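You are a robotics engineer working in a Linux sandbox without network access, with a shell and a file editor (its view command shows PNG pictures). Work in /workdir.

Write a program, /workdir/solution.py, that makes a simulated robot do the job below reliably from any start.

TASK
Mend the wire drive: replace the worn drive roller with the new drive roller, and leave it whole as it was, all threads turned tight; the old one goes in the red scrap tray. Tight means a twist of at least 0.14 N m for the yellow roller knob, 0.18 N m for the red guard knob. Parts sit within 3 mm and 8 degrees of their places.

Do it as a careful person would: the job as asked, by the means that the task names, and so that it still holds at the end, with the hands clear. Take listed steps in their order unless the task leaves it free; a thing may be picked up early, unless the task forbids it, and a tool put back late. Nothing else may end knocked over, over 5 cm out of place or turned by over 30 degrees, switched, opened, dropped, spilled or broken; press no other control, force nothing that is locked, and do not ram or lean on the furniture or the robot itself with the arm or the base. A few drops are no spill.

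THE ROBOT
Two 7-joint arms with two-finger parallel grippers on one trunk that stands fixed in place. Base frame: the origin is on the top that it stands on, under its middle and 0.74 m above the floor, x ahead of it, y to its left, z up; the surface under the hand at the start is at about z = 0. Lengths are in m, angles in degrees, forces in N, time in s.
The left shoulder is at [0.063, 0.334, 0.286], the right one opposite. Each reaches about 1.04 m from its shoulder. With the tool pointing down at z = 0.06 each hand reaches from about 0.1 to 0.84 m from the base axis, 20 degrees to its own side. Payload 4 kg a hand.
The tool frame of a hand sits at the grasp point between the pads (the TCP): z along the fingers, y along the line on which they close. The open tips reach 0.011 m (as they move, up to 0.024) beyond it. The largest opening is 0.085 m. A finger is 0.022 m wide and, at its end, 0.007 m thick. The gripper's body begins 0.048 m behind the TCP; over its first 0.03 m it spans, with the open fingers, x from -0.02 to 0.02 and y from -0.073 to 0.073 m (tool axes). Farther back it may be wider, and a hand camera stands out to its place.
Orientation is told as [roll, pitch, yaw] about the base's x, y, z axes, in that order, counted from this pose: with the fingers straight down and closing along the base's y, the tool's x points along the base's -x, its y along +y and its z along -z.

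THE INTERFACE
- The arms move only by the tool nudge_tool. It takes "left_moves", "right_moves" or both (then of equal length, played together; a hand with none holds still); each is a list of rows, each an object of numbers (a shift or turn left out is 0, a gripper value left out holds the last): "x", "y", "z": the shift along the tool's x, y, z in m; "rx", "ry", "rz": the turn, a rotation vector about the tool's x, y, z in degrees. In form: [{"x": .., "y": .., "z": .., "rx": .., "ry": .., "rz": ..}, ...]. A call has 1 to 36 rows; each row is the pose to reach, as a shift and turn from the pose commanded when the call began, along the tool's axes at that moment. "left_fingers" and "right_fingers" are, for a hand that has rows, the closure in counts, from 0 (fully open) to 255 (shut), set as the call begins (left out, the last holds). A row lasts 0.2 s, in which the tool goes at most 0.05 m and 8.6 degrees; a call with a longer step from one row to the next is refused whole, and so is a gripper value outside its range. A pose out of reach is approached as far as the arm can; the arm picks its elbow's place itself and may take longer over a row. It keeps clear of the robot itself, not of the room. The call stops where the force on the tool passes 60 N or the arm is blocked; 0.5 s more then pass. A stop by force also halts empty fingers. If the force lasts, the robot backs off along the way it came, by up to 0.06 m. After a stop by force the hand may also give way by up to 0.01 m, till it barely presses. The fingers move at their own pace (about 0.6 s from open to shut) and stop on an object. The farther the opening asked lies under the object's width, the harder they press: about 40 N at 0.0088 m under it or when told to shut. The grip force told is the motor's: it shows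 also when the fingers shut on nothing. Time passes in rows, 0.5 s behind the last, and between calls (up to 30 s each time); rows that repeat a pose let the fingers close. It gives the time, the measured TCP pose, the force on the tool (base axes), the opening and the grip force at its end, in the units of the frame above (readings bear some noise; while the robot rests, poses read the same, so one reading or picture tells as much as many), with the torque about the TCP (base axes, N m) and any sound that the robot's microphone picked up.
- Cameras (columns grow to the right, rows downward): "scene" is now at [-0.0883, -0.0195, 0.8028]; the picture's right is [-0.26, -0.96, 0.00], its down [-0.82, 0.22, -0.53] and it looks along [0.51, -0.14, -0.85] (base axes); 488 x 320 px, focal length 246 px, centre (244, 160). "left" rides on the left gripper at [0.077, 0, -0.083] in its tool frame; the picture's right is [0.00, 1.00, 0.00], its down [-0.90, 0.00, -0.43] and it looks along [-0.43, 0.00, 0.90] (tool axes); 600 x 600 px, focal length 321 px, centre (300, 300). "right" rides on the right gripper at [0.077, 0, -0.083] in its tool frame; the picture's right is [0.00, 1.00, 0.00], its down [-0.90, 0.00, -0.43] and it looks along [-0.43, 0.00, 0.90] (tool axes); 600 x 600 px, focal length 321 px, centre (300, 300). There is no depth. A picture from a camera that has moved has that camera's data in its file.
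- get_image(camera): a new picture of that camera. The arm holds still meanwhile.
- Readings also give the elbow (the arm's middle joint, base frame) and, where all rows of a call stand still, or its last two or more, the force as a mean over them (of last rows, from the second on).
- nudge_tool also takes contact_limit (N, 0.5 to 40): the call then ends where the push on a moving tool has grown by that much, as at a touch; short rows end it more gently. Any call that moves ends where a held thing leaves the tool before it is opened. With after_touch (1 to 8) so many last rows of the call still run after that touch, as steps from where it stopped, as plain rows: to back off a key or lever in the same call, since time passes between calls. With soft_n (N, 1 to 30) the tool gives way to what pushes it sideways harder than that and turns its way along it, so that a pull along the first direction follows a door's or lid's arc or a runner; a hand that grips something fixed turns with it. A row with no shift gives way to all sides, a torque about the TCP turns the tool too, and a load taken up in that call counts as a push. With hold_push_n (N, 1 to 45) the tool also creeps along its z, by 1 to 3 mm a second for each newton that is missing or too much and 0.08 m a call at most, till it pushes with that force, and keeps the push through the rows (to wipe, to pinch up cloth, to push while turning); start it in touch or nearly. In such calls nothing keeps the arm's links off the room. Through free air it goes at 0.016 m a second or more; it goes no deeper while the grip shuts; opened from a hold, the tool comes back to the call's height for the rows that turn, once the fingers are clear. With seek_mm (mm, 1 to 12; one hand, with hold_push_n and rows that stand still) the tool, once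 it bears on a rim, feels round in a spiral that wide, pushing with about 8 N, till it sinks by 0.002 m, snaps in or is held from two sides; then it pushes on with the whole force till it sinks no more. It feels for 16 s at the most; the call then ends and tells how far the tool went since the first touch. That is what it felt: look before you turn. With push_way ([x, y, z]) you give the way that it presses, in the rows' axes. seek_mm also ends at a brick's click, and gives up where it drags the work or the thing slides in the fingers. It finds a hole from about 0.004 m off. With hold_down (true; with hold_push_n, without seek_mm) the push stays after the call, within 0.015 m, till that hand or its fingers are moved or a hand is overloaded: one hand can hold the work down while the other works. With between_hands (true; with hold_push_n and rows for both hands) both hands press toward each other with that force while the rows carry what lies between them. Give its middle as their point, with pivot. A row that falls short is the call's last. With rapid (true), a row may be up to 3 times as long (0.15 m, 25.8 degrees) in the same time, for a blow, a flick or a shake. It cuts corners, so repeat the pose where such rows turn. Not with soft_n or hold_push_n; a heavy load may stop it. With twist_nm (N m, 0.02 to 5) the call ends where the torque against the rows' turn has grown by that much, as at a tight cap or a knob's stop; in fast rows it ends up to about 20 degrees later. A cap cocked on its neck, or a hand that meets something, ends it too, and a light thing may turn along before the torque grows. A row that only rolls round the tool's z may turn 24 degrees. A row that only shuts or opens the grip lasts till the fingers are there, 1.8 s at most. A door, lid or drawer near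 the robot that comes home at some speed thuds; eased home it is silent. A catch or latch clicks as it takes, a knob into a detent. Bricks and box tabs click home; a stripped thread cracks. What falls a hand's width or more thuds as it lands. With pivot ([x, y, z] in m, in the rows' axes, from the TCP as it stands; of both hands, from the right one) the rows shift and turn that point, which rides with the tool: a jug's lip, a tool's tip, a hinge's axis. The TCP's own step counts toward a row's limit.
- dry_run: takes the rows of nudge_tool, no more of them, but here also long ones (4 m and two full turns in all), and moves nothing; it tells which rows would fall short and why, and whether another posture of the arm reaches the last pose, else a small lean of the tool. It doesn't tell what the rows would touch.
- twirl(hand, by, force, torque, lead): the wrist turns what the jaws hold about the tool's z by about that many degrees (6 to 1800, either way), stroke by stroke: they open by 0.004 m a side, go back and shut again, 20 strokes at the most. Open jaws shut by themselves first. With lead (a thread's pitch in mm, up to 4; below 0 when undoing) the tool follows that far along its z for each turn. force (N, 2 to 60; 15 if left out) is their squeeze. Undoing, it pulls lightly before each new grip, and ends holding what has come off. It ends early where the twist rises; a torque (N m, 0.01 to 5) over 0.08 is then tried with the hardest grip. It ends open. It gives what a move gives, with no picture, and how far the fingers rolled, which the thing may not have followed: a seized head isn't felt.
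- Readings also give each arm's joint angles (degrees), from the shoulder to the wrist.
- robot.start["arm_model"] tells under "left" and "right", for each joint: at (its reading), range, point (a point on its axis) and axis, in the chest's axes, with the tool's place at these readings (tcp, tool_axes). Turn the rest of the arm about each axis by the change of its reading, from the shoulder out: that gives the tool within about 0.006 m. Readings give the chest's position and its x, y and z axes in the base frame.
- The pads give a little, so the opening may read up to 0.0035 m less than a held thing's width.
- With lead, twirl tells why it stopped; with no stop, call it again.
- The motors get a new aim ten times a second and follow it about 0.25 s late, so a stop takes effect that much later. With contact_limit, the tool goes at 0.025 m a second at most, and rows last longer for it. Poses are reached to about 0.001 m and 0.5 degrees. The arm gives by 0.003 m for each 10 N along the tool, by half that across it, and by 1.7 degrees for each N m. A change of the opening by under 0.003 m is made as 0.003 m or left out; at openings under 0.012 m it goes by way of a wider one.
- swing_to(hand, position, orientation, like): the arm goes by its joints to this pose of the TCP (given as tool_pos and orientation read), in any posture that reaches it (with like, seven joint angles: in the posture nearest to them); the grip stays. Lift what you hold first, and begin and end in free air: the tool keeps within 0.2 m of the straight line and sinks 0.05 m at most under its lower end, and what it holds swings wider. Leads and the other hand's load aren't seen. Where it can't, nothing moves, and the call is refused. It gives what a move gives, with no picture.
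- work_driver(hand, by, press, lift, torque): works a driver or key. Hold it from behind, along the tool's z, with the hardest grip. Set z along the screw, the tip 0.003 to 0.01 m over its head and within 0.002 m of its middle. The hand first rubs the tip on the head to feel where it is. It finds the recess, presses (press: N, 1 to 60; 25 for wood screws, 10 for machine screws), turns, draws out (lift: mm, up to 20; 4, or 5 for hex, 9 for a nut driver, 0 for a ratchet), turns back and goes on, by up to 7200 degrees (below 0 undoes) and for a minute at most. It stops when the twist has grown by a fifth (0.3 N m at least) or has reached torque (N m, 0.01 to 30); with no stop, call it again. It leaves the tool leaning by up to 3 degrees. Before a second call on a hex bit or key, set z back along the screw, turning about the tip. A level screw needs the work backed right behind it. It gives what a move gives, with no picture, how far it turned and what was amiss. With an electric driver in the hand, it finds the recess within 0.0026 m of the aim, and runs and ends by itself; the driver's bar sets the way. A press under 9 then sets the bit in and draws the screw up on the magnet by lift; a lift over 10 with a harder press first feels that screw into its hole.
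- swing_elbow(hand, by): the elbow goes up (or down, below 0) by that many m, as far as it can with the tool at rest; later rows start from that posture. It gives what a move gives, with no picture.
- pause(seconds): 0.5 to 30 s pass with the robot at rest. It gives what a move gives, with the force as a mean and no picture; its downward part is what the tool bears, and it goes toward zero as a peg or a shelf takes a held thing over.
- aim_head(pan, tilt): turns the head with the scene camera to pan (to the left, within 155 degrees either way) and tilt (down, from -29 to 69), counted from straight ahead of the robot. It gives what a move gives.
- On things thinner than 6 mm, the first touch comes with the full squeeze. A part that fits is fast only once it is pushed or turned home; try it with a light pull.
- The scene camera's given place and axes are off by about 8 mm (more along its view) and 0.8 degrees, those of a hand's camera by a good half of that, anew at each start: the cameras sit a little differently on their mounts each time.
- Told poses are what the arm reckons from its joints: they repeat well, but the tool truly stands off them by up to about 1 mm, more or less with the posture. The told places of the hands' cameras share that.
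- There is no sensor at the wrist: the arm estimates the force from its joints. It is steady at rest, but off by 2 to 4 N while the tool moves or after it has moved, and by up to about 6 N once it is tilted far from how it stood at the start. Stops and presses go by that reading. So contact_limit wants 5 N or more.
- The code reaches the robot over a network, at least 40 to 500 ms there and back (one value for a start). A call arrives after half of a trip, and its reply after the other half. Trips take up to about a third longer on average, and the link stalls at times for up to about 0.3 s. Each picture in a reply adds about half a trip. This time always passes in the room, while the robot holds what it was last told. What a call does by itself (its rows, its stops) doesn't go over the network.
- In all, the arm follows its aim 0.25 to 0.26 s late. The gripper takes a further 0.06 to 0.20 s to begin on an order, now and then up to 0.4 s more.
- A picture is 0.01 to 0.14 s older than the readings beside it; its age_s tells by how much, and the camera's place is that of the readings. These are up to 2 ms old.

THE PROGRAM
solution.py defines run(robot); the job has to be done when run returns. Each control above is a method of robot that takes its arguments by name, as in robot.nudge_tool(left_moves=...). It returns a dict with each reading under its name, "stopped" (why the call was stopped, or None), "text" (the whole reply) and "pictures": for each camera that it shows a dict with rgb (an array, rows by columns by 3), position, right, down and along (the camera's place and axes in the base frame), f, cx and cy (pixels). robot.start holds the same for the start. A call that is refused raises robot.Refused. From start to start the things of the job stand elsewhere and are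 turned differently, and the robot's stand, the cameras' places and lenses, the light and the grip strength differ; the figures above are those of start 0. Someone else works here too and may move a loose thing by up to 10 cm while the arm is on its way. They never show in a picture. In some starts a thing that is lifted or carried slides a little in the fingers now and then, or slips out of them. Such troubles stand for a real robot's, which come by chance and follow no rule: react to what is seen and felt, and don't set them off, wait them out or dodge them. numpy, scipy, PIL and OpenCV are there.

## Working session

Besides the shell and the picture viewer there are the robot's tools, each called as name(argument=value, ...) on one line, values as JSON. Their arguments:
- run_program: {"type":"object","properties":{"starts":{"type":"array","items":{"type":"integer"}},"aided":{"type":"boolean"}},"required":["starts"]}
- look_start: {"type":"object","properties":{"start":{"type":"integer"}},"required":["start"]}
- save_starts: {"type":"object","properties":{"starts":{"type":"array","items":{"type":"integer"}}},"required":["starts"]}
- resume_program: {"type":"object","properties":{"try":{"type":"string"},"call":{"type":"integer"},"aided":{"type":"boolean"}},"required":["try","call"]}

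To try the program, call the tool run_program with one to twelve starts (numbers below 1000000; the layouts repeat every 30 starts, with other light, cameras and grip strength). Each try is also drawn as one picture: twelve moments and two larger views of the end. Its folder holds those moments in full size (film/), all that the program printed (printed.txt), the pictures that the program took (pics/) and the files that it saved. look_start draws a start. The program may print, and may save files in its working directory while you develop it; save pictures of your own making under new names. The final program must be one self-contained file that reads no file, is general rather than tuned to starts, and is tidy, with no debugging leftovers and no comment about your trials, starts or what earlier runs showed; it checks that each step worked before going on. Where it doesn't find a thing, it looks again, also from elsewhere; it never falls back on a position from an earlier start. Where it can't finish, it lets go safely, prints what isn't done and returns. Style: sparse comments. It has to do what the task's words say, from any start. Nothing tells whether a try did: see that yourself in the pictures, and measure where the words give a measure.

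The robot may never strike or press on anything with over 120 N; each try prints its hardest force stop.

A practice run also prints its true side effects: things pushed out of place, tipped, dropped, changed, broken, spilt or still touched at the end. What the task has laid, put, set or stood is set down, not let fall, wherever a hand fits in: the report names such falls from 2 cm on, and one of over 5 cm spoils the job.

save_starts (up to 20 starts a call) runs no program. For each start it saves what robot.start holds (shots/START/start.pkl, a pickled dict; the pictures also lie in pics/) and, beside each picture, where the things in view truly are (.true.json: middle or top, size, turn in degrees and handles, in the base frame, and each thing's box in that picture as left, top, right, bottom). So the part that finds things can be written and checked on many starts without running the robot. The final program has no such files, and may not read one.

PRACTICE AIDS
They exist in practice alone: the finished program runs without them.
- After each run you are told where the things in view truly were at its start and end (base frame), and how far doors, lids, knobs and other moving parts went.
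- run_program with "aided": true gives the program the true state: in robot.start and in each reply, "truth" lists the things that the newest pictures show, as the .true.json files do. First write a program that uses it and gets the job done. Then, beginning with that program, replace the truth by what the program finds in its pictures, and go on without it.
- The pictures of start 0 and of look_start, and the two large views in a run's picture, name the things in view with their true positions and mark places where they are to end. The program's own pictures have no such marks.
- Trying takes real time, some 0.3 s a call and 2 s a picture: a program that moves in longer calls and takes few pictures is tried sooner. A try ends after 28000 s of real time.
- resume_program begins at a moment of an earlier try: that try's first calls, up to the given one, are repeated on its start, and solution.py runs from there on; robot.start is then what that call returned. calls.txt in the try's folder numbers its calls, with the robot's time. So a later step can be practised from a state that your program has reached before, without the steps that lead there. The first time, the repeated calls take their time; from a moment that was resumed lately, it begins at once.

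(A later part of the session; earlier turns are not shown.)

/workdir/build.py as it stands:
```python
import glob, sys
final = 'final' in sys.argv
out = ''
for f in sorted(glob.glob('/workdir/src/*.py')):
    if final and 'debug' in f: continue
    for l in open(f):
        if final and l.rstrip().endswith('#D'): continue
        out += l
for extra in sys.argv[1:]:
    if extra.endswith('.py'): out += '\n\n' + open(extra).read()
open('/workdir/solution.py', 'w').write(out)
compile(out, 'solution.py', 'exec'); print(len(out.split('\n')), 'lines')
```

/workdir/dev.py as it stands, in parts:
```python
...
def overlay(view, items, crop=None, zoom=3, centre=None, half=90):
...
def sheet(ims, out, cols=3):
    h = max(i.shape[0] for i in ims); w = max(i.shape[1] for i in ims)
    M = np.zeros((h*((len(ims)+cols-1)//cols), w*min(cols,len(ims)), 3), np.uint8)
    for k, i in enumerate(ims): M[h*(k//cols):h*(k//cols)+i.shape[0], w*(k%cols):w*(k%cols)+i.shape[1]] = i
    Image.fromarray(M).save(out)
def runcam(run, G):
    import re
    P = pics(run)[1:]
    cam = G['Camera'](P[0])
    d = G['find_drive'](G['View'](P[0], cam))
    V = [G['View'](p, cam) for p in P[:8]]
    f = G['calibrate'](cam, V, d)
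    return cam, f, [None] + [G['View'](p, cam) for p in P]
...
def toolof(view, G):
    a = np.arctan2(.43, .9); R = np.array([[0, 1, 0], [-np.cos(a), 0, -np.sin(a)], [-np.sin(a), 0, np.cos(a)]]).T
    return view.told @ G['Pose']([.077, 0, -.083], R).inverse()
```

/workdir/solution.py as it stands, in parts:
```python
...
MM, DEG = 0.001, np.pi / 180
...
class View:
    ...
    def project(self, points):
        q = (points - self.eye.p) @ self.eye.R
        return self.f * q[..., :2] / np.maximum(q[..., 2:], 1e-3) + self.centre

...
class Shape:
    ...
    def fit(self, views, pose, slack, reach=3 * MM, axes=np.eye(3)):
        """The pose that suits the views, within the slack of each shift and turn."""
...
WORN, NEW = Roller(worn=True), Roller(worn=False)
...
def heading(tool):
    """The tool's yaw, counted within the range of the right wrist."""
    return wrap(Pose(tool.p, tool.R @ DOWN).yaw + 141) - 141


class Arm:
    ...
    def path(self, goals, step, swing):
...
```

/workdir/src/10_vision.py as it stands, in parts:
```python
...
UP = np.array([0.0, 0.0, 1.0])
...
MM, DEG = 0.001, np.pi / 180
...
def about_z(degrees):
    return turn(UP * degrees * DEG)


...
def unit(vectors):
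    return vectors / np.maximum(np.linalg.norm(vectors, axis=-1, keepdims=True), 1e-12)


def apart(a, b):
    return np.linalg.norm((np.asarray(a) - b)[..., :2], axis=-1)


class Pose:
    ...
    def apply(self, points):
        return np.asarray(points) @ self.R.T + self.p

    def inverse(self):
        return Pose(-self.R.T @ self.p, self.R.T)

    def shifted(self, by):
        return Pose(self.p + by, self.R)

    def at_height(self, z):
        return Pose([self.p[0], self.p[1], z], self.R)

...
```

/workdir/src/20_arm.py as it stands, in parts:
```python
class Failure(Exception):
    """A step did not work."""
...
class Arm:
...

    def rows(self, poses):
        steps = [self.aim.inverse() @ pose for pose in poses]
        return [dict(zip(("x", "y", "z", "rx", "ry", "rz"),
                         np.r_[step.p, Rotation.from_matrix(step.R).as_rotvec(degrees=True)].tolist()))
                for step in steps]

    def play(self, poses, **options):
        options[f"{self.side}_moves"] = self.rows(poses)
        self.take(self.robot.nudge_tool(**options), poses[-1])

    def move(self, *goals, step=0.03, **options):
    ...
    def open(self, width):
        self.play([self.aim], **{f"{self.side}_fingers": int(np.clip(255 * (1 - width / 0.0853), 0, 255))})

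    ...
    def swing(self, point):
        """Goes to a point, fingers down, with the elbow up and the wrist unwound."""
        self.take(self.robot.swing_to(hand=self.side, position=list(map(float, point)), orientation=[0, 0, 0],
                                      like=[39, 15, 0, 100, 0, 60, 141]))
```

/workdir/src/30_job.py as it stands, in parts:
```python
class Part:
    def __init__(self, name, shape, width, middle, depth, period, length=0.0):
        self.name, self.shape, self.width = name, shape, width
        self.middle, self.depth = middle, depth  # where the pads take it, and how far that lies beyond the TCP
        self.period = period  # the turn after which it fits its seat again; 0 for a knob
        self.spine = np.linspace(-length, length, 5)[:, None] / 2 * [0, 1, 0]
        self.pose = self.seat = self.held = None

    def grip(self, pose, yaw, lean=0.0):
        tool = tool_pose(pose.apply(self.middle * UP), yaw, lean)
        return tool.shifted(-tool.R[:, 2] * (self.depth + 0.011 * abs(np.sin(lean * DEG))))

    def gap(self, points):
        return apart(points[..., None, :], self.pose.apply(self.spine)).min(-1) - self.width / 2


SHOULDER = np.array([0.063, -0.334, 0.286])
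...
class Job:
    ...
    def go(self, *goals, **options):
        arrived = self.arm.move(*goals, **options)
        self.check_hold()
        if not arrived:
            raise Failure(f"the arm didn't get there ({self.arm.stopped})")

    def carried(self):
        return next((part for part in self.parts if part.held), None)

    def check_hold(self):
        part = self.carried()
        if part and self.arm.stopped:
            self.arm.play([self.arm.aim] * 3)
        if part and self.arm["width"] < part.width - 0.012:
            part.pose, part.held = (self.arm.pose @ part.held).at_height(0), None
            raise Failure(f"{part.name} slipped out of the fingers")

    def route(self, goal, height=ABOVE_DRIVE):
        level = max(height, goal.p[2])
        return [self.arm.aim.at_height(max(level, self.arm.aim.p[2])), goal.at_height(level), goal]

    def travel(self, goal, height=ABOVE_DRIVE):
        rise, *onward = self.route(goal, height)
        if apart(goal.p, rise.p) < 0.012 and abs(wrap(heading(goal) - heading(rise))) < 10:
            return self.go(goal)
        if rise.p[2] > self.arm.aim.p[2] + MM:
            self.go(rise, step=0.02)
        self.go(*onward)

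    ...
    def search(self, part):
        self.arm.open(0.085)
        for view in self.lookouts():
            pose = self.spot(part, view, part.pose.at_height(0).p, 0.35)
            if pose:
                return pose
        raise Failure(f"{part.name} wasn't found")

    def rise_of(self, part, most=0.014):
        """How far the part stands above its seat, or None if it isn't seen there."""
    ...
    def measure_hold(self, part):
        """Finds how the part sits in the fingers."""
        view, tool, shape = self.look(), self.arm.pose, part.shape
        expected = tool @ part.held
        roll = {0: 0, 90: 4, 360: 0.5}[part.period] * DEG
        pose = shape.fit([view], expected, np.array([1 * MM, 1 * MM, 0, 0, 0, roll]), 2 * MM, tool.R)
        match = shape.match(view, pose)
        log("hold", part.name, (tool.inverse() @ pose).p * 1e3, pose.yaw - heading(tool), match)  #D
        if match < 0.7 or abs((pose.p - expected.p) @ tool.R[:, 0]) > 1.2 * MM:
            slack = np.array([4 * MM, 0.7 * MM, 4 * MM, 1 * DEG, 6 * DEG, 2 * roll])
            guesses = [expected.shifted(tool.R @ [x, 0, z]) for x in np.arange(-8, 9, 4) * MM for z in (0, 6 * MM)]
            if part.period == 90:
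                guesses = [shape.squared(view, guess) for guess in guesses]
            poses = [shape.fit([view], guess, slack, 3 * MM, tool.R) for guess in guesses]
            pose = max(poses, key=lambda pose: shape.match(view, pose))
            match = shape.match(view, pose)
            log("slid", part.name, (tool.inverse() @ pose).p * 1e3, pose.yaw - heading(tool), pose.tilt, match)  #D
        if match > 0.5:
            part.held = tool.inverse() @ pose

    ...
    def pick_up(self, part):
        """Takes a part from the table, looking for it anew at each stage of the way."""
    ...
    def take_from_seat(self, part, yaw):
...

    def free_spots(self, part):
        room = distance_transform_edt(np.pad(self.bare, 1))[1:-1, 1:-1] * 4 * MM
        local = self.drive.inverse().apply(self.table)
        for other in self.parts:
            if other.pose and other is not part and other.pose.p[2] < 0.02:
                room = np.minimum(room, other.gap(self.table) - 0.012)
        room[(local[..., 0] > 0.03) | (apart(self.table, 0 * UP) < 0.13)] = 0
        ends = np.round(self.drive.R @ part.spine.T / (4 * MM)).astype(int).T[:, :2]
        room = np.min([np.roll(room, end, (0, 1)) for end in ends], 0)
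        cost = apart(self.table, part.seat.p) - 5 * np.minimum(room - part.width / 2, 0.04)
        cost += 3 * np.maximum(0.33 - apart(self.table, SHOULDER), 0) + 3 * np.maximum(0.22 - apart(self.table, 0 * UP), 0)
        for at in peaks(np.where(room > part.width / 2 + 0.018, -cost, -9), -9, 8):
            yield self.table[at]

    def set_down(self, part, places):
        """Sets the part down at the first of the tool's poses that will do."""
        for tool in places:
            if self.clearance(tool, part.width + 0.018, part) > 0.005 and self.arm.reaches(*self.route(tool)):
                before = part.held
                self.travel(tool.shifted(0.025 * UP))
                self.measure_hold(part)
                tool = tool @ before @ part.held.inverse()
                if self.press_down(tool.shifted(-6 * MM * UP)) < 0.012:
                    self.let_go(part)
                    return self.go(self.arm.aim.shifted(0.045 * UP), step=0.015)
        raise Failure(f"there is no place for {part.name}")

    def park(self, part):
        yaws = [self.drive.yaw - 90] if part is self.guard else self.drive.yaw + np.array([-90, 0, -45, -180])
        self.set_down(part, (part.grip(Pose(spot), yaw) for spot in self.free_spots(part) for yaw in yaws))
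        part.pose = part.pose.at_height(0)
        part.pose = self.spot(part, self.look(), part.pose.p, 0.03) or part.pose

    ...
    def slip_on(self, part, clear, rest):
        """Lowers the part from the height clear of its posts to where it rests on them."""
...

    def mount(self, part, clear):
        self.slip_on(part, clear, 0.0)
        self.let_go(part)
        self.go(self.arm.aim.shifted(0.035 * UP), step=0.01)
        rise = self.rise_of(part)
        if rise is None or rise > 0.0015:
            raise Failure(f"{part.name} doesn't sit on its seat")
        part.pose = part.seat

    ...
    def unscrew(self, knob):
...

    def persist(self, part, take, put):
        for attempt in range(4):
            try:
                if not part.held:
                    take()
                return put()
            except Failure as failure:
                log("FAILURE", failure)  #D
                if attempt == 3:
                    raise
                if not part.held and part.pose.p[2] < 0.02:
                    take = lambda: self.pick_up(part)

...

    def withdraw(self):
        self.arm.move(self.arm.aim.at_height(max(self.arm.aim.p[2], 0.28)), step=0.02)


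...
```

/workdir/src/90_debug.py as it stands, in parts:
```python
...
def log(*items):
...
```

```bash
cd /workdir && python - <<'E'
import re
p='src/20_arm.py'; s=open(p).read()
old=s[s.index("    def rows(self, poses):"):s.index("    def play(self, poses")]
new='''    def rows(self, poses):
        rows, last = [], np.zeros(3)
        for pose in poses:
            step = self.aim.inverse() @ pose
            short = Rotation.from_matrix(step.R).as_rotvec(degrees=True)
            last = min(short, short - 360 * unit(short), key=lambda way: np.linalg.norm(way - last))
            rows.append(dict(zip(("x", "y", "z", "rx", "ry", "rz"), np.r_[step.p, last].tolist())))
        return rows

'''
s=s.replace(old,new); open(p,'w').write(s)

p='src/30_job.py'; s=open(p).read()
old=s[s.index("    def check_hold(self):"):s.index("    def route(self")]
new='''    def check_hold(self):
        part = self.carried()
        if part and self.arm.stopped:
            self.arm.play([self.arm.aim] * 3)
        if part and self.arm["width"] < part.width - 0.012:
            part.pose, part.held, part.lost = self.arm.pose @ part.held, None, True
            raise Failure(f"{part.name} slipped out of the fingers")

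    def unwind(self):
        """Brings the elbow back up after the wrist's turning has swung it aside."""
        if abs(self.arm["joint angles"][2]) > 35:
            self.go(self.arm.aim.at_height(max(self.arm.aim.p[2], 0.26)))
            self.arm.swing(self.drive.apply([-0.03, 0, 0.28]))

'''
s=s.replace(old,new)
s=s.replace("self.pose = self.seat = self.held = None\n","self.pose = self.seat = self.held = None\n        self.lost = False\n")
old=s[s.index("    def free_spots(self, part):"):s.index("    def set_down(self")]
new='''    def free_places(self, part, yaws):
        """Poses of the tool that put the part on bare table, the handiest first."""
        bare = cv2.morphologyEx(self.bare.astype(np.uint8), cv2.MORPH_CLOSE, np.ones((3, 3), np.uint8))
        room = distance_transform_edt(np.pad(bare, 1))[1:-1, 1:-1] * 4 * MM
        for other in self.parts:
            if other.pose and other is not part and other.pose.p[2] < 0.02:
                room = np.minimum(room, other.gap(self.table) - 0.012)
        room[(self.drive.inverse().apply(self.table)[..., 0] > 0.07) | (apart(self.table, 0 * UP) < 0.11)] = 0
        awkward = (apart(self.table, part.seat.p) + 3 * np.maximum(0.33 - apart(self.table, SHOULDER), 0)
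                   + 3 * np.maximum(0.22 - apart(self.table, 0 * UP), 0))
        options = []
        for order, yaw in enumerate(self.drive.yaw + np.array(yaws)):
            along = np.round(part.spine @ about_z(yaw + 90).T / (4 * MM)).astype(int)[:, :2]
            spare = np.min([np.roll(room, shift, (0, 1)) for shift in along], 0) - part.width / 2
            cost = awkward - 5 * np.minimum(spare, 0.04) + 0.03 * order
            options += [(cost[i, j], i, j, yaw) for i, j in np.argwhere(spare > 0.016) if i % 3 == j % 3 == 0]
        tried = []
        for _, i, j, yaw in sorted(options):
            if len(tried) < 25 and all(apart(self.table[i, j], spot) > 0.03 or yaw != other for spot, other in tried):
                tried.append((self.table[i, j], yaw))
                yield part.grip(Pose(self.table[i, j]), yaw)

'''
s=s.replace(old,new)
s=s.replace('''        yaws = [self.drive.yaw - 90] if part is self.guard else self.drive.yaw + np.array([-90, 0, -45, -180])
        self.set_down(part, (part.grip(Pose(spot), yaw) for spot in self.free_spots(part) for yaw in yaws))
''','''        self.set_down(part, self.free_places(part, (-90, 0)))
''')
old=s[s.index("    def persist(self, part, take, put):"):s.index("    def withdraw(self):")]
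new='''    def recover(self, part):
        """Finds where a part that slipped out has come to rest."""
        self.go(self.arm.aim.shifted(0.02 * UP), step=0.01)
        self.arm.open(0.085)
        self.travel(part.grip(part.seat, self.drive.yaw - 90 * (part is self.guard)).shifted(0.05 * UP))
        if self.rise_of(part) is not None:
            part.pose = part.seat
        else:
            part.pose = self.search(part)
        part.lost = False

    def take(self, part):
        self.unwind()
        if part.lost:
            self.recover(part)
        if apart(part.pose.p, part.seat.p) > 0.005 or part.pose.p[2] < 0.02:
            self.pick_up(part)
        elif part.period:
            self.take_from_seat(part, -90 if part is self.guard else 0)
        else:
            self.unscrew(part)

    def persist(self, part, put):
        for attempt in range(4):
            try:
                if not part.held:
                    self.take(part)
                return put(part)
            except Failure as failure:
                log("FAILURE", failure)  #D
                if attempt == 3:
                    raise

    def steps(self):
        red, yellow, guard, worn, new = self.parts
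        return [
            ("take off the red knob", red, self.park),
            ("take off the guard", guard, self.park),
            ("take off the yellow knob", yellow, self.park),
            ("scrap the worn roller", worn, self.scrap),
            ("fit the new roller", new, self.mount),
            ("screw on the yellow knob", yellow, self.screw_on),
            ("fit the guard", guard, self.mount),
            ("screw on the red knob", red, self.screw_on),
        ]

'''
s=s.replace(old,new)
s=s.replace('''    def mount(self, part, clear):
        self.slip_on(part, clear, 0.0)''','''    def mount(self, part):
        self.slip_on(part, 0.018 if part is self.guard else 0.024, 0.0)''')
s=s.replace("if match < 0.7 or abs((pose.p - expected.p) @ tool.R[:, 0]) > 1.2 * MM:","if match < 0.7 or abs((pose.p - expected.p) @ tool.R[:, 0]) > 2 * MM:")
open(p,'w').write(s)
E
python build.py
cat > lg.sh <<'E'
#!/bin/bash
# lg.sh run pattern : short view of a log
grep -v " dry " runs/$1/log.txt | grep -E "${2:-.}" | cut -c1-${3:-200}
E
chmod +x lg.sh
```

```text
1019 lines
```

run_program(starts=[0,5], aided=true)

```text
start 0: the program ran to its end; ended at 1151 s after 317 calls; force stops 0; side effects: none; picture: runs/015_start0/film.png
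truly, at the start (base frame, m): new drive roller middle [0.244, -0.007, 0.006], turned 36.0 degrees; clear roller guard middle [0.325, -0.115, 0.108], turned -90.0 degrees; yellow roller knob middle [0.325, -0.115, 0.097], turned -90.0 degrees; red guard knob middle [0.325, -0.06, 0.122], turned -90.0 degrees; worn drive roller middle [0.325, -0.115, 0.082], turned -90.0 degrees; red scrap tray top [0.3, -0.34, 0.004], turned -90.0 degrees; drive leaflet middle [0.517, -0.076, 0.133], turned -96.0 degrees; red scrap tray middle [0.3, -0.34, 0.015], turned -90.0 degrees; mains rocker middle [0.395, 0.205, 0.017], turned -110.0 degrees
truly, at the end (base frame, m): new drive roller middle [0.325, -0.115, 0.082], turned 89.0 degrees; clear roller guard middle [0.325, -0.115, 0.108], turned -90.0 degrees; yellow roller knob middle [0.325, -0.115, 0.097], turned -7.0 degrees; red guard knob middle [0.325, -0.06, 0.123], turned 83.0 degrees; worn drive roller middle [0.312, -0.341, 0.01], turned -90.0 degrees; red scrap tray top [0.3, -0.34, 0.004], turned -90.0 degrees; drive leaflet middle [0.517, -0.076, 0.133], turned -96.0 degrees; panel leaflet middle [0.579, 0.465, 0.133], turned -90.0 degrees; blue pointer knob middle [0.317, 0.205, 0.011], turned -130.0 degrees; mains rocker middle [0.395, 0.205, 0.017], turned -110.0 degrees; red cable socket middle [0.24, 0.205, 0.017], turned -90.0 degrees; red scrap tray middle [0.3, -0.34, 0.015], turned -90.0 degrees
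  268.9 slid the red knob [-2.1  -0.04 28.63] -89.907 1.606 0.910
  544.2 slid the yellow knob [-2.85 -0.06 29.03] -90.203 3.031 0.900
  571.1 FAILURE the worn roller slipped out of the fingers
  581.4 slid the worn roller [-0.44 -1.22 26.21] -0.186 1.679 0.704
  618.0 slid the new roller [-1.76 -1.06 27.64] 92.589 0.308 0.785
  629.4 sought the new roller -2.624
Done: the new roller is fitted, both knobs are tight and the worn roller is in the tray.

start 5: the program ran to its end; ended at 1134 s after 293 calls; force stops 0; side effects: none; picture: runs/015_start5/film.png
truly, at the start (base frame, m): new drive roller middle [0.198, -0.027, 0.006], turned 173.0 degrees; clear roller guard middle [0.275, -0.115, 0.108], turned -90.0 degrees; yellow roller knob middle [0.275, -0.115, 0.097], turned -90.0 degrees; red guard knob middle [0.275, -0.06, 0.122], turned -90.0 degrees; worn drive roller middle [0.275, -0.115, 0.082], turned -90.0 degrees; red scrap tray top [0.25, -0.34, 0.004], turned -90.0 degrees; drive leaflet middle [0.478, -0.216, 0.133], turned -89.0 degrees; red scrap tray middle [0.25, -0.34, 0.015], turned -90.0 degrees; mains rocker middle [0.345, 0.205, 0.017], turned -110.0 degrees
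truly, at the end (base frame, m): new drive roller middle [0.275, -0.115, 0.082], turned -180.0 degrees; clear roller guard middle [0.275, -0.115, 0.108], turned -90.0 degrees; yellow roller knob middle [0.275, -0.115, 0.097], turned 27.0 degrees; red guard knob middle [0.275, -0.06, 0.123], turned 70.0 degrees; worn drive roller middle [0.261, -0.341, 0.01], turned -90.0 degrees; red scrap tray top [0.25, -0.34, 0.004], turned -90.0 degrees; drive leaflet middle [0.478, -0.216, 0.133], turned -89.0 degrees; panel leaflet middle [0.529, 0.465, 0.133], turned -90.0 degrees; blue pointer knob middle [0.267, 0.205, 0.011], turned -130.0 degrees; mains rocker middle [0.345, 0.205, 0.017], turned -110.0 degrees; red cable socket middle [0.19, 0.205, 0.017], turned -90.0 degrees; red scrap tray middle [0.25, -0.34, 0.015], turned -90.0 degrees
  288.4 slid the red knob [-3.77  0.95 28.48] 249.707 4.248 0.883
  321.3 slid the guard [ 7.76 -1.1  27.34] 90.072 0.051 0.748
Done: the new roller is fitted, both knobs are tight and the worn roller is in the tray.
```

View /workdir/runs/015_start0/film.png

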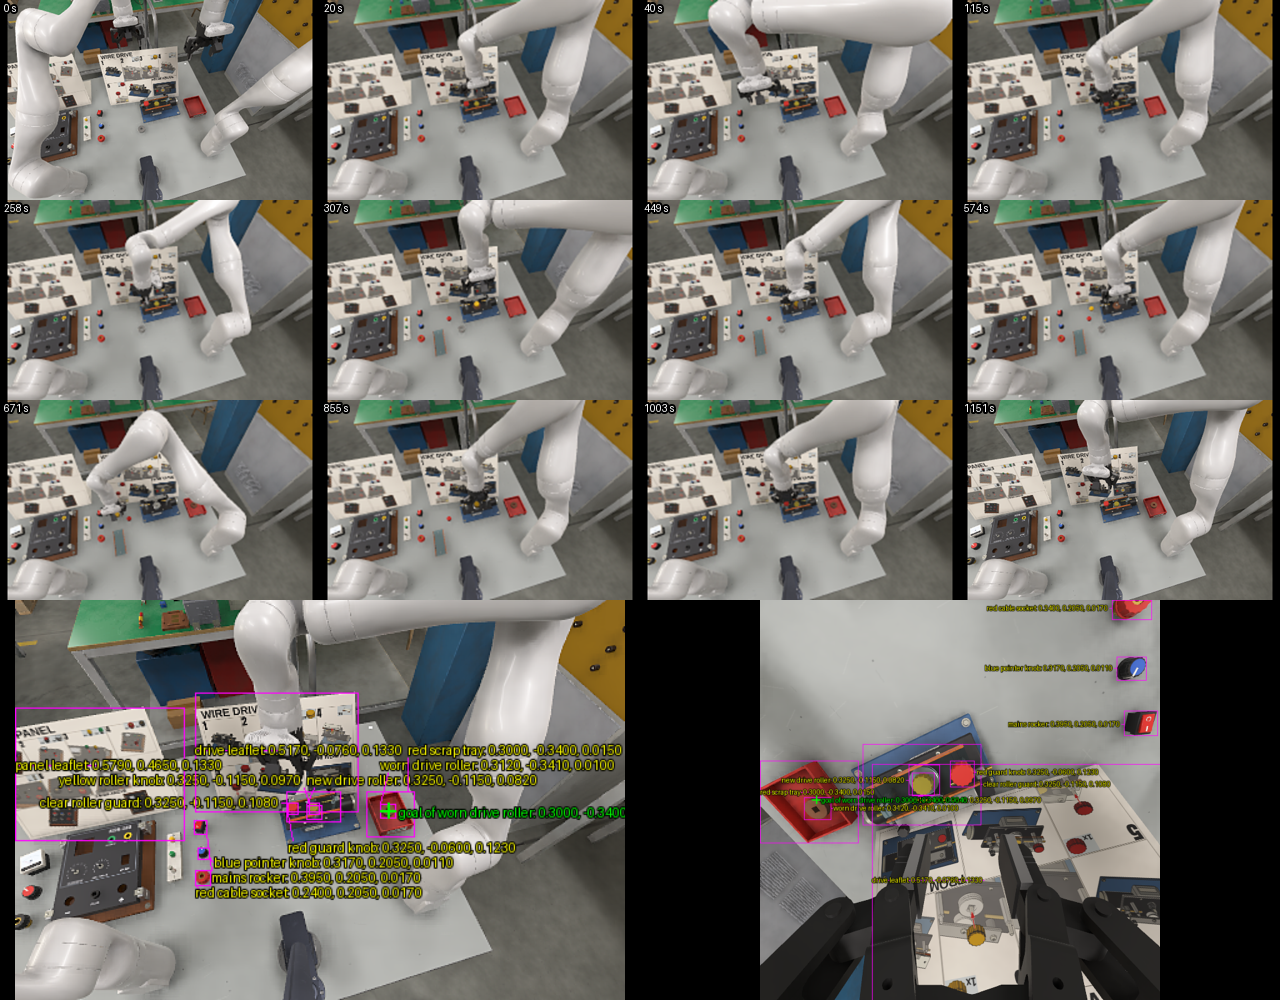

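```bash
cd /workdir && cp -r src src_v015; ./lg.sh 015_start0 . 230 | awk '$1>560 && $1<680' | sed 's/cle:[^ ]* //; s/red:[^ ]* //'
```

```text
  560.6     r [0.2951, -0.1157, 0.2804] [-0.2, 0.2, -0.1] F [-0.7, -0.7, 2.2] Tz -0.04 w 0.0521 J (31 4 -12 108 1 69 137) 
  562.6     r [0.3246, -0.1154, 0.1352] [0.1, -0.3, 0.5] F [-2.4, -2.6, 1.4] Tz 0.07 w 0.0521 J (32 19 -8 121 4 40 137) 
  562.6   pic 29 (new:[244,-7,6],36,0 yel:[384,26,9],-1,0 wor:[325,-115,82],-90,0)
  562.6 rise the worn roller [-0.4148  0.1489  0.3211] -0.099 0.906
  565.9     r [0.3251, -0.1159, 0.1011] [0.3, -0.3, 0.4] F [-1.2, -2.5, 1.3] Tz 0.01 w 0.0521 J (32 24 -8 123 6 33 136) 
  567.8     r [0.3249, -0.1155, 0.1012] [0.3, -0.3, 0.2] F [-0.3, 0.2, -0.3] Tz 0.01 w 0.0399 J (32 24 -8 123 6 33 135) 
  567.8   pic 30 (new:[244,-7,6],36,0 yel:[384,26,9],-1,0 wor:[325,-116,82],-90,0)
  567.8 hold the worn roller [ 0.46 -0.99 25.2 ] 0.224 0.711
  569.9     r [0.3254, -0.1155, 0.1331] [0.2, -0.3, 0.1] F [1.1, -1.5, 0.2] Tz -0.02 w 0.0229 J (31 20 -9 121 5 40 136) stopped in row 8 (right hand): the held thing left the tool; the commanded pose is now the measured one
  571.1     r [0.3254, -0.1155, 0.1329] [0.1, -0.3, 0.2] F [1.1, -1.5, 0.4] Tz -0.02 w 0.0 J (31 20 -9 121 5 40 136) 
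  571.1 FAILURE the worn roller slipped out of the fingers
  572.3     r [0.3251, -0.1156, 0.1533] [0.1, -0.3, 0.2] F [-1.3, -2.2, 0.2] Tz -0.05 w 0.0 J (31 17 -10 119 4 44 137) 
  573.7     r [0.3251, -0.1156, 0.153] [0.1, -0.3, 0.2] F [-1.3, -2.2, 0.2] Tz -0.04 w 0.0853 J (31 17 -10 119 4 44 137) 
  574.7     r [0.3252, -0.1156, 0.1511] [0.1, -0.3, 0.2] F [-0.5, -1.5, 1.2] Tz -0.03 w 0.0853 J (31 18 -10 119 4 43 137) 
  574.7   pic 31 (new:[244,-7,6],36,0 yel:[384,26,9],-1,0 wor:[325,-115,82],-91,0)
  574.7 rise the worn roller [-0.4227  0.4496  0.3652] -0.295 0.871
  576.0     r [0.3253, -0.1155, 0.1512] [0.1, -0.3, 0.2] F [-0.6, -1.5, 1.3] Tz -0.04 w 0.0525 J (31 17 -10 119 4 43 137) 
  577.0     r [0.3247, -0.1164, 0.1355] [0.3, 0.2, 0.2] F [0.9, -1.9, 0.4] Tz 0.04 w 0.0525 J (30 19 -10 120 5 41 137) 
  577.0   pic 32 (new:[244,-7,6],36,0 yel:[384,26,9],-1,0 wor:[325,-115,82],-91,0)
  577.0 rise the worn roller [-0.2967  0.0742  0.7064] -0.889 0.889
  580.4     r [0.3251, -0.1164, 0.1015] [-0.2, 0.3, 0.2] F [-0.2, -2.1, 0.4] Tz 0.09 w 0.0525 J (32 24 -9 122 6 34 135) 
  581.4     r [0.3252, -0.1152, 0.1018] [0.1, 0.2, 0.3] F [-0.2, 0.2, 2.2] Tz -0.04 w 0.0399 J (31 24 -9 122 6 34 135) 
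  581.4   pic 33 (new:[244,-7,6],36,0 yel:[384,26,9],-1,0 wor:[325,-116,82],-90,0)
  581.4 hold the worn roller [ 0.07 -1.33 25.8 ] -0.344 0.645
  581.4 slid the worn roller [-0.44 -1.22 26.21] -0.186 1.679 0.704
  583.8     r [0.3245, -0.1162, 0.133] [0.0, 0.3, 0.2] F [-1.3, 0.3, -1.6] Tz -0.07 w 0.0399 J (30 20 -11 120 5 40 136) 
  585.6     r [0.3248, -0.116, 0.2199] [0.0, 0.2, 0.3] F [-1.3, -2.3, -1.8] Tz -0.12 w 0.0399 J (28 11 -13 112 3 58 138) 
  588.9     r [0.3588, -0.3341, 0.2203] [-0.3, 0.0, -0.1] F [-0.8, -1.7, -0.5] Tz -0.01 w 0.0399 J (-32 7 -34 118 5 56 175) 
  588.9   pic 34 (new:[244,-7,6],36,0 yel:[384,26,9],-1,0 wor:[359,-334,201],-90,0)
  588.9 tray [ 0.3    -0.3402  0.    ] -90.000
  591.3     r [0.3117, -0.3401, 0.0542] [0.2, -0.2, -0.1] F [-0.1, -1.1, 1.0] Tz -0.08 w 0.0399 J (-23 28 -27 141 40 18 140) 
  591.3   pic 35 (new:[244,-7,6],36,0 yel:[384,26,9],-1,0 wor:[312,-340,35],-90,0)
  591.3 hold the worn roller [-0.85 -1.27 26.21] -0.352 0.819
  594.1     r [0.3118, -0.3408, 0.0296] [0.0, -0.2, -0.1] F [-0.6, -2.7, 1.4] Tz 0.07 w 0.0399 J (-15 31 -16 142 48 11 134) stopped in row 11 (right hand): the force on the tool changed by as much as was asked; the commanded pose 
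  595.3     r [0.3118, -0.3407, 0.0296] [0.0, -0.2, 0.3] F [-0.5, -2.1, 1.5] Tz 0.09 w 0.0399 J (-15 31 -16 142 48 11 134) 
  596.3     r [0.3118, -0.3408, 0.0296] [0.0, -0.2, 0.3] F [-0.6, -2.3, 1.5] Tz 0.08 w 0.05 J (-15 31 -16 142 48 11 134) 
  597.9     r [0.3114, -0.3409, 0.0749] [0.0, -0.2, 0.3] F [-0.2, -0.7, -0.1] Tz -0.1 w 0.0496 J (-30 25 -34 139 35 24 145) 
  597.9   pic 36 (new:[244,-7,6],36,0 yel:[384,26,9],-1,0 wor:[312,-341,10],-90,0)
  597.9 scrapped [ 0.3123 -0.342   0.004 ] 0.913
  597.9 ===== fit the new roller
  599.1     r [0.3114, -0.3408, 0.0747] [0.0, -0.2, 0.3] F [-0.3, -0.7, -0.1] Tz -0.09 w 0.058 J (-30 25 -34 139 35 24 145) 
  601.1     r [0.3121, -0.3394, 0.1852] [-0.1, -0.2, 0.3] F [-0.6, -2.0, -0.4] Tz -0.12 w 0.0575 J (-55 7 -56 128 8 48 174) 
  604.5     r [0.2438, -0.0074, 0.1645] [-0.2, -0.1, -56.9] F [-1.3, -1.9, 1.0] Tz 0.09 w 0.0575 J (38 22 -29 112 14 50 49) 
  604.5   pic 37 (new:[244,-7,6],36,0 yel:[384,26,9],-1,0 wor:[312,-341,10],-90,0)
  604.5 spot the new roller ((0.890 [ 0.2433 -0.0073 -0.    ] 37.008))
  606.3     r [0.2436, -0.0069, 0.0644] [0.0, 0.4, -53.2] F [-1.8, -2.8, 1.1] Tz 0.03 w 0.0575 J (43 33 -23 119 23 32 44) 
  606.3   pic 38 (new:[244,-7,6],36,0 yel:[384,26,9],-1,0 wor:[312,-341,10],-90,0)
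  606.3 spot the new roller ((0.850 [ 0.2432 -0.0071 -0.    ] 36.413))
  607.4     r [0.2436, -0.0074, 0.065] [-0.1, -0.1, -53.5] F [-0.6, -1.9, 1.8] Tz 0.0 w 0.0575 J (44 33 -23 119 23 32 43) 
  607.4   pic 39 (new:[244,-7,6],36,0 yel:[384,26,9],-1,0 wor:[312,-341,10],-90,0)
  607.4 spot the new roller ((0.820 [ 0.2433 -0.0075 -0.    ] 36.432))
  611.2     r [0.2431, -0.0076, 0.0254] [-0.1, -0.1, -53.6] F [-1.0, -0.7, 2.5] Tz 0.04 w 0.0575 J (47 38 -18 120 27 26 40) 
  612.9     r [0.2431, -0.0077, 0.0254] [-0.2, -0.1, -53.5] F [-1.1, -0.6, 2.7] Tz 0.04 w 0.0399 J (47 38 -18 120 27 26 40) 
  612.9   pic 40 (new:[243,-8,6],37,0 yel:[384,26,9],-1,0 wor:[312,-341,10],-90,0)
  612.9 hold the new roller [-0.23 -0.98 25.4 ] 89.872 0.767
  615.4     r [0.2429, -0.0077, 0.1849] [-0.1, -0.1, -53.5] F [-1.7, -1.3, -0.7] Tz -0.01 w 0.0399 J (36 20 -32 110 13 53 52) 
  618.0     r [0.3241, -0.115, 0.1404] [-0.3, -0.1, 0.1] F [-1.0, -1.5, 0.2] Tz -0.01 w 0.0399 J (9 24 -39 119 21 44 119) 
  618.0   pic 41 (new:[324,-115,121],90,0 yel:[384,26,9],-1,0 wor:[312,-341,10],-90,0)
  618.0 hold the new roller [ 0.17 -1.29 25.4 ] 90.062 0.575
  618.0 slid the new roller [-1.76 -1.06 27.64] 92.589 0.308 0.785
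  619.4     r [0.3227, -0.115, 0.1307] [-0.4, 0.0, -2.2] F [-0.3, -2.0, -0.4] Tz -0.08 w 0.0399 J (11 24 -38 120 22 43 115) 
  619.4   pic 42 (new:[322,-116,112],88,0 yel:[384,26,9],-1,0 wor:[312,-341,10],-90,0)
  619.4 hold the new roller [-1.95 -0.96 27.64] 91.448 0.818
  621.9     r [0.3228, -0.1146, 0.1122] [-0.5, -0.4, -1.8] F [-1.2, -1.5, 1.2] Tz -0.03 w 0.0399 J (13 26 -36 122 25 39 113) stopped in row 9 (right hand): the force on the tool changed by as much as was asked; the commanded pose 
  623.1     r [0.3228, -0.1146, 0.1122] [-0.5, -0.4, -1.8] F [-1.4, -1.2, 0.8] Tz -0.03 w 0.0399 J (13 26 -36 122 25 39 113) 
  623.1 slip_on the new roller 8.576 [ 0.06  0.07 12.58]
  627.2     r [0.3252, -0.115, 0.101] [-0.3, -0.2, -1.5] F [-2.6, 0.4, 1.5] Tz 0.0 w 0.0399 J (13 28 -35 122 27 38 112) the right tool went since the first touch: [0.0026, -0.0003, -0.0111] | stopped in row 5 (right hand): it sank
  628.4     r [0.3253, -0.115, 0.101] [-0.3, -0.2, -1.5] F [-2.7, 0.1, 1.2] Tz 0.0 w 0.0399 J (13 28 -35 122 27 38 112) 
  629.4     r [0.3254, -0.1149, 0.101] [-0.3, -0.2, -1.5] F [-2.8, -0.3, 3.5] Tz -0.01 w 0.0399 J (13 28 -35 122 27 38 112) 
  629.4 sought the new roller -2.624
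  630.8     r [0.3253, -0.1165, 0.1009] [-0.3, -0.2, -1.5] F [-2.7, -2.7, 2.6] Tz 0.0 w 0.0496 J (13 28 -35 122 27 37 112) 
  632.3     r [0.325, -0.1148, 0.1347] [-0.3, -0.2, -1.5] F [-0.9, -2.2, 1.9] Tz -0.14 w 0.05 J (10 24 -38 120 22 44 116) 
  632.3   pic 43 (new:[325,-115,82],89,0 yel:[384,26,9],-1,0 wor:[312,-341,10],-90,0)
  632.3 rise the new roller [-0.3837 -0.073   0.3404] -1.241 0.899
  632.3 ===== screw on the yellow knob
  634.3     r [0.3247, -0.1153, 0.2594] [-0.3, -0.2, -1.5] F [-1.2, 0.8, 0.5] Tz 0.02 w 0.05 J (1 12 -46 106 10 66 129) 
  636.6     r [0.2946, -0.1161, 0.2801] [0.1, 0.2, -0.1] F [-1.6, -0.6, -1.8] Tz 0.09 w 0.05 J (32 4 -11 108 1 68 137) 
  637.6     r [0.2945, -0.1162, 0.28] [0.0, 0.1, -0.1] F [-1.4, -0.6, -1.8] Tz 0.09 w 0.0447 J (32 4 -11 108 1 68 137) 
  641.0     r [0.3837, 0.0251, 0.1666] [0.0, 0.1, -89.8] F [-2.4, -1.7, 1.1] Tz 0.03 w 0.0447 J (50 31 3 92 -2 57 44) 
  641.0   pic 44 (new:[325,-115,82],89,0 yel:[384,26,9],-1,0 wor:[312,-341,10],-90,0)
  641.0 spot the yellow knob ((0.920 [ 0.3833  0.025  -0.    ] -4.693))
  642.8     r [0.3836, 0.0243, 0.0672] [0.0, 0.1, -89.8] F [-1.4, -2.2, 0.4] Tz 0.0 w 0.0447 J (49 40 2 98 -2 42 44) 
  642.8   pic 45 (new:[325,-115,82],89,0 yel:[363,110,9],-6,0 wor:[312,-341,10],-90,0)
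  642.8 spot the yellow knob ()
  644.1     r [0.3831, 0.0245, 0.067] [0.0, 0.1, -89.7] F [-1.5, -2.5, 0.4] Tz 0.01 w 0.0848 J (49 40 2 98 -2 42 44) 
  648.8     r [0.3162, -0.1164, 0.3205] [-0.1, -0.3, -7.4] F [-1.3, -2.6, 0.8] Tz 0.05 w 0.0848 J (32 4 -9 100 1 76 132) 
  650.0     r [0.3097, -0.1294, 0.32] [-0.3, -0.2, 0.0] F [-1.4, -0.7, 0.8] Tz 0.03 w 0.0848 J (31 2 -9 102 1 76 140) 
  650.0   pic 46 (new:[325,-115,82],89,0 yel:[363,110,9],-6,0 wor:[312,-341,10],-90,0)
  650.0 spot the yellow knob ((0.710 [ 0.362   0.1101 -0.    ] -9.155))
  651.5     r [0.3097, -0.1294, 0.32] [-0.4, -0.2, -0.1] F [-1.3, -0.7, 0.8] Tz 0.04 w 0.0447 J (31 2 -9 102 1 76 140) 
  654.4     r [0.361, 0.1105, 0.1672] [0.1, 0.1, 0.4] F [-2.3, -1.9, 1.0] Tz 0.04 w 0.0447 J (51 38 -8 80 6 63 120) 
  654.4   pic 47 (new:[325,-115,82],89,0 yel:[363,110,9],-6,0 wor:[312,-341,10],-90,0)
  654.4 spot the yellow knob ((0.600 [ 0.3622  0.1096 -0.    ] -2.530))
  655.8     r [0.361, 0.1104, 0.1673] [0.1, 0.1, 0.4] F [-2.3, -1.9, 0.9] Tz 0.04 w 0.0848 J (50 38 -8 80 6 63 120) 
  659.8     r [0.3096, -0.1297, 0.3201] [0.1, -0.1, -0.1] F [-1.0, -1.6, 0.1] Tz 0.09 w 0.0848 J (32 2 -7 102 0 76 141) 
  659.8   pic 48 (new:[325,-115,82],89,0 yel:[363,110,9],-6,0 wor:[312,-341,10],-90,0)
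  659.8 spot the yellow knob ((0.730 [ 0.3621  0.1102 -0.    ] -9.169))
  661.2     r [0.3097, -0.1296, 0.32] [0.0, -0.1, -0.1] F [-1.0, -1.6, 0.2] Tz 0.09 w 0.0447 J (32 2 -7 102 0 76 141) 
  664.2     r [0.3613, 0.1101, 0.1674] [0.0, 0.0, -0.1] F [-1.3, -1.3, 1.4] Tz -0.02 w 0.0447 J (51 38 -8 80 5 63 120) 
  664.2   pic 49 (new:[325,-115,82],89,0 yel:[363,110,9],-6,0 wor:[312,-341,10],-90,0)
  664.2 spot the yellow knob ((0.760 [ 0.3629  0.1097 -0.    ] -6.290))
  665.9     r [0.3627, 0.1099, 0.0665] [0.0, 0.0, 0.4] F [-0.6, -2.2, 2.9] Tz -0.02 w 0.0447 J (51 45 -7 86 6 49 120) 
  665.9   pic 50 (new:[325,-115,82],89,0 yel:[363,110,9],-6,0 wor:[312,-341,10],-90,0)
  665.9 spot the yellow knob ((0.940 [ 0.3629  0.1098 -0.    ] -2.233))
  667.1     r [0.3627, 0.11, 0.0669] [0.0, 0.0, 0.4] F [-0.6, -2.2, 3.0] Tz -0.02 w 0.0447 J (51 45 -7 86 6 49 120) 
  667.1   pic 51 (new:[325,-115,82],89,0 yel:[363,110,9],-6,0 wor:[312,-341,10],-90,0)
  667.1 spot the yellow knob ((0.940 [ 0.3629  0.1098 -0.    ] -2.992))
  670.9     r [0.3625, 0.1101, 0.0274] [0.0, 0.0, 0.4] F [-1.2, -1.8, 0.9] Tz 0.12 w 0.0447 J (51 49 -7 87 7 44 119) 
  672.8     r [0.3625, 0.1101, 0.0274] [0.0, 0.0, 0.4] F [-1.2, -1.8, 1.1] Tz 0.12 w 0.0269 J (51 49 -7 87 7 44 119) 
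  672.8   pic 52 (new:[325,-115,82],89,0 yel:[363,110,9],-6,0 wor:[312,-341,10],-90,0)
  672.8 hold the yellow knob [-0.31 -1.28 27.4 ] -3.392 0.810
  675.5     r [0.3631, 0.1097, 0.1855] [0.0, 0.0, 0.4] F [-2.5, -2.4, 2.0] Tz 0.02 w 0.0269 J (50 37 -9 78 6 66 121) 
  678.2     r [0.3237, -0.1152, 0.1421] [0.1, -0.1, -0.1] F [0.5, -0.5, -0.3] Tz 0.06 w 0.0269 J (33 18 -7 120 3 42 137) 
  678.2   pic 53 (new:[325,-115,82],89,0 yel:[324,-115,123],-7,0 wor:[312,-341,10],-90,0)
  678.2 hold the yellow knob [-0.54 -0.99 27.4 ] -3.392 0.825
  679.6     r [0.3241, -0.1149, 0.13] [0.1, -0.1, -0.1] F [-1.3, -1.5, 1.2] Tz 0.02 w 0.0269 J (33 20 -7 121 4 39 137) 
  679.6   pic 54 (new:[325,-115,82],89,0 yel:[324,-115,111],-7,0 wor:[312,-341,10],-90,0)
  679.6 hold the yellow knob [-0.28 -1.21 27.4 ] -3.392 0.821
```

```bash
cd /workdir && cat > t10.py <<'E'
import sys,time; sys.path.insert(0,'.')
exec(open('solution.py').read())
from dev import *
np.set_printoptions(precision=2,suppress=True,linewidth=170)
cam,f,V=runcam('runs/015_start0',globals())
ims=[]
for i,sh in ((30,WORN),(35,WORN),(39,NEW),(40,NEW),(41,NEW),(42,NEW)):
    v=V[i]; tool=toolof(v,globals())
    p=Pose(tool.apply([0,-.001,.0254]) if i!=39 else [.2433,-.0075,0],about_z(heading(tool)))
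    p=sh.fit([v],p,np.array([1*MM,1*MM,0,0,0,4*DEG]),2*MM)
    ims.append(overlay(v,[(sh,p)] if i in (35,41) else [],zoom=4,half=62,centre=v.project(p.p+UP*.008)))
sheet(ims,'view/a.png')
E
python t10.py
```

```text
(no output)
```

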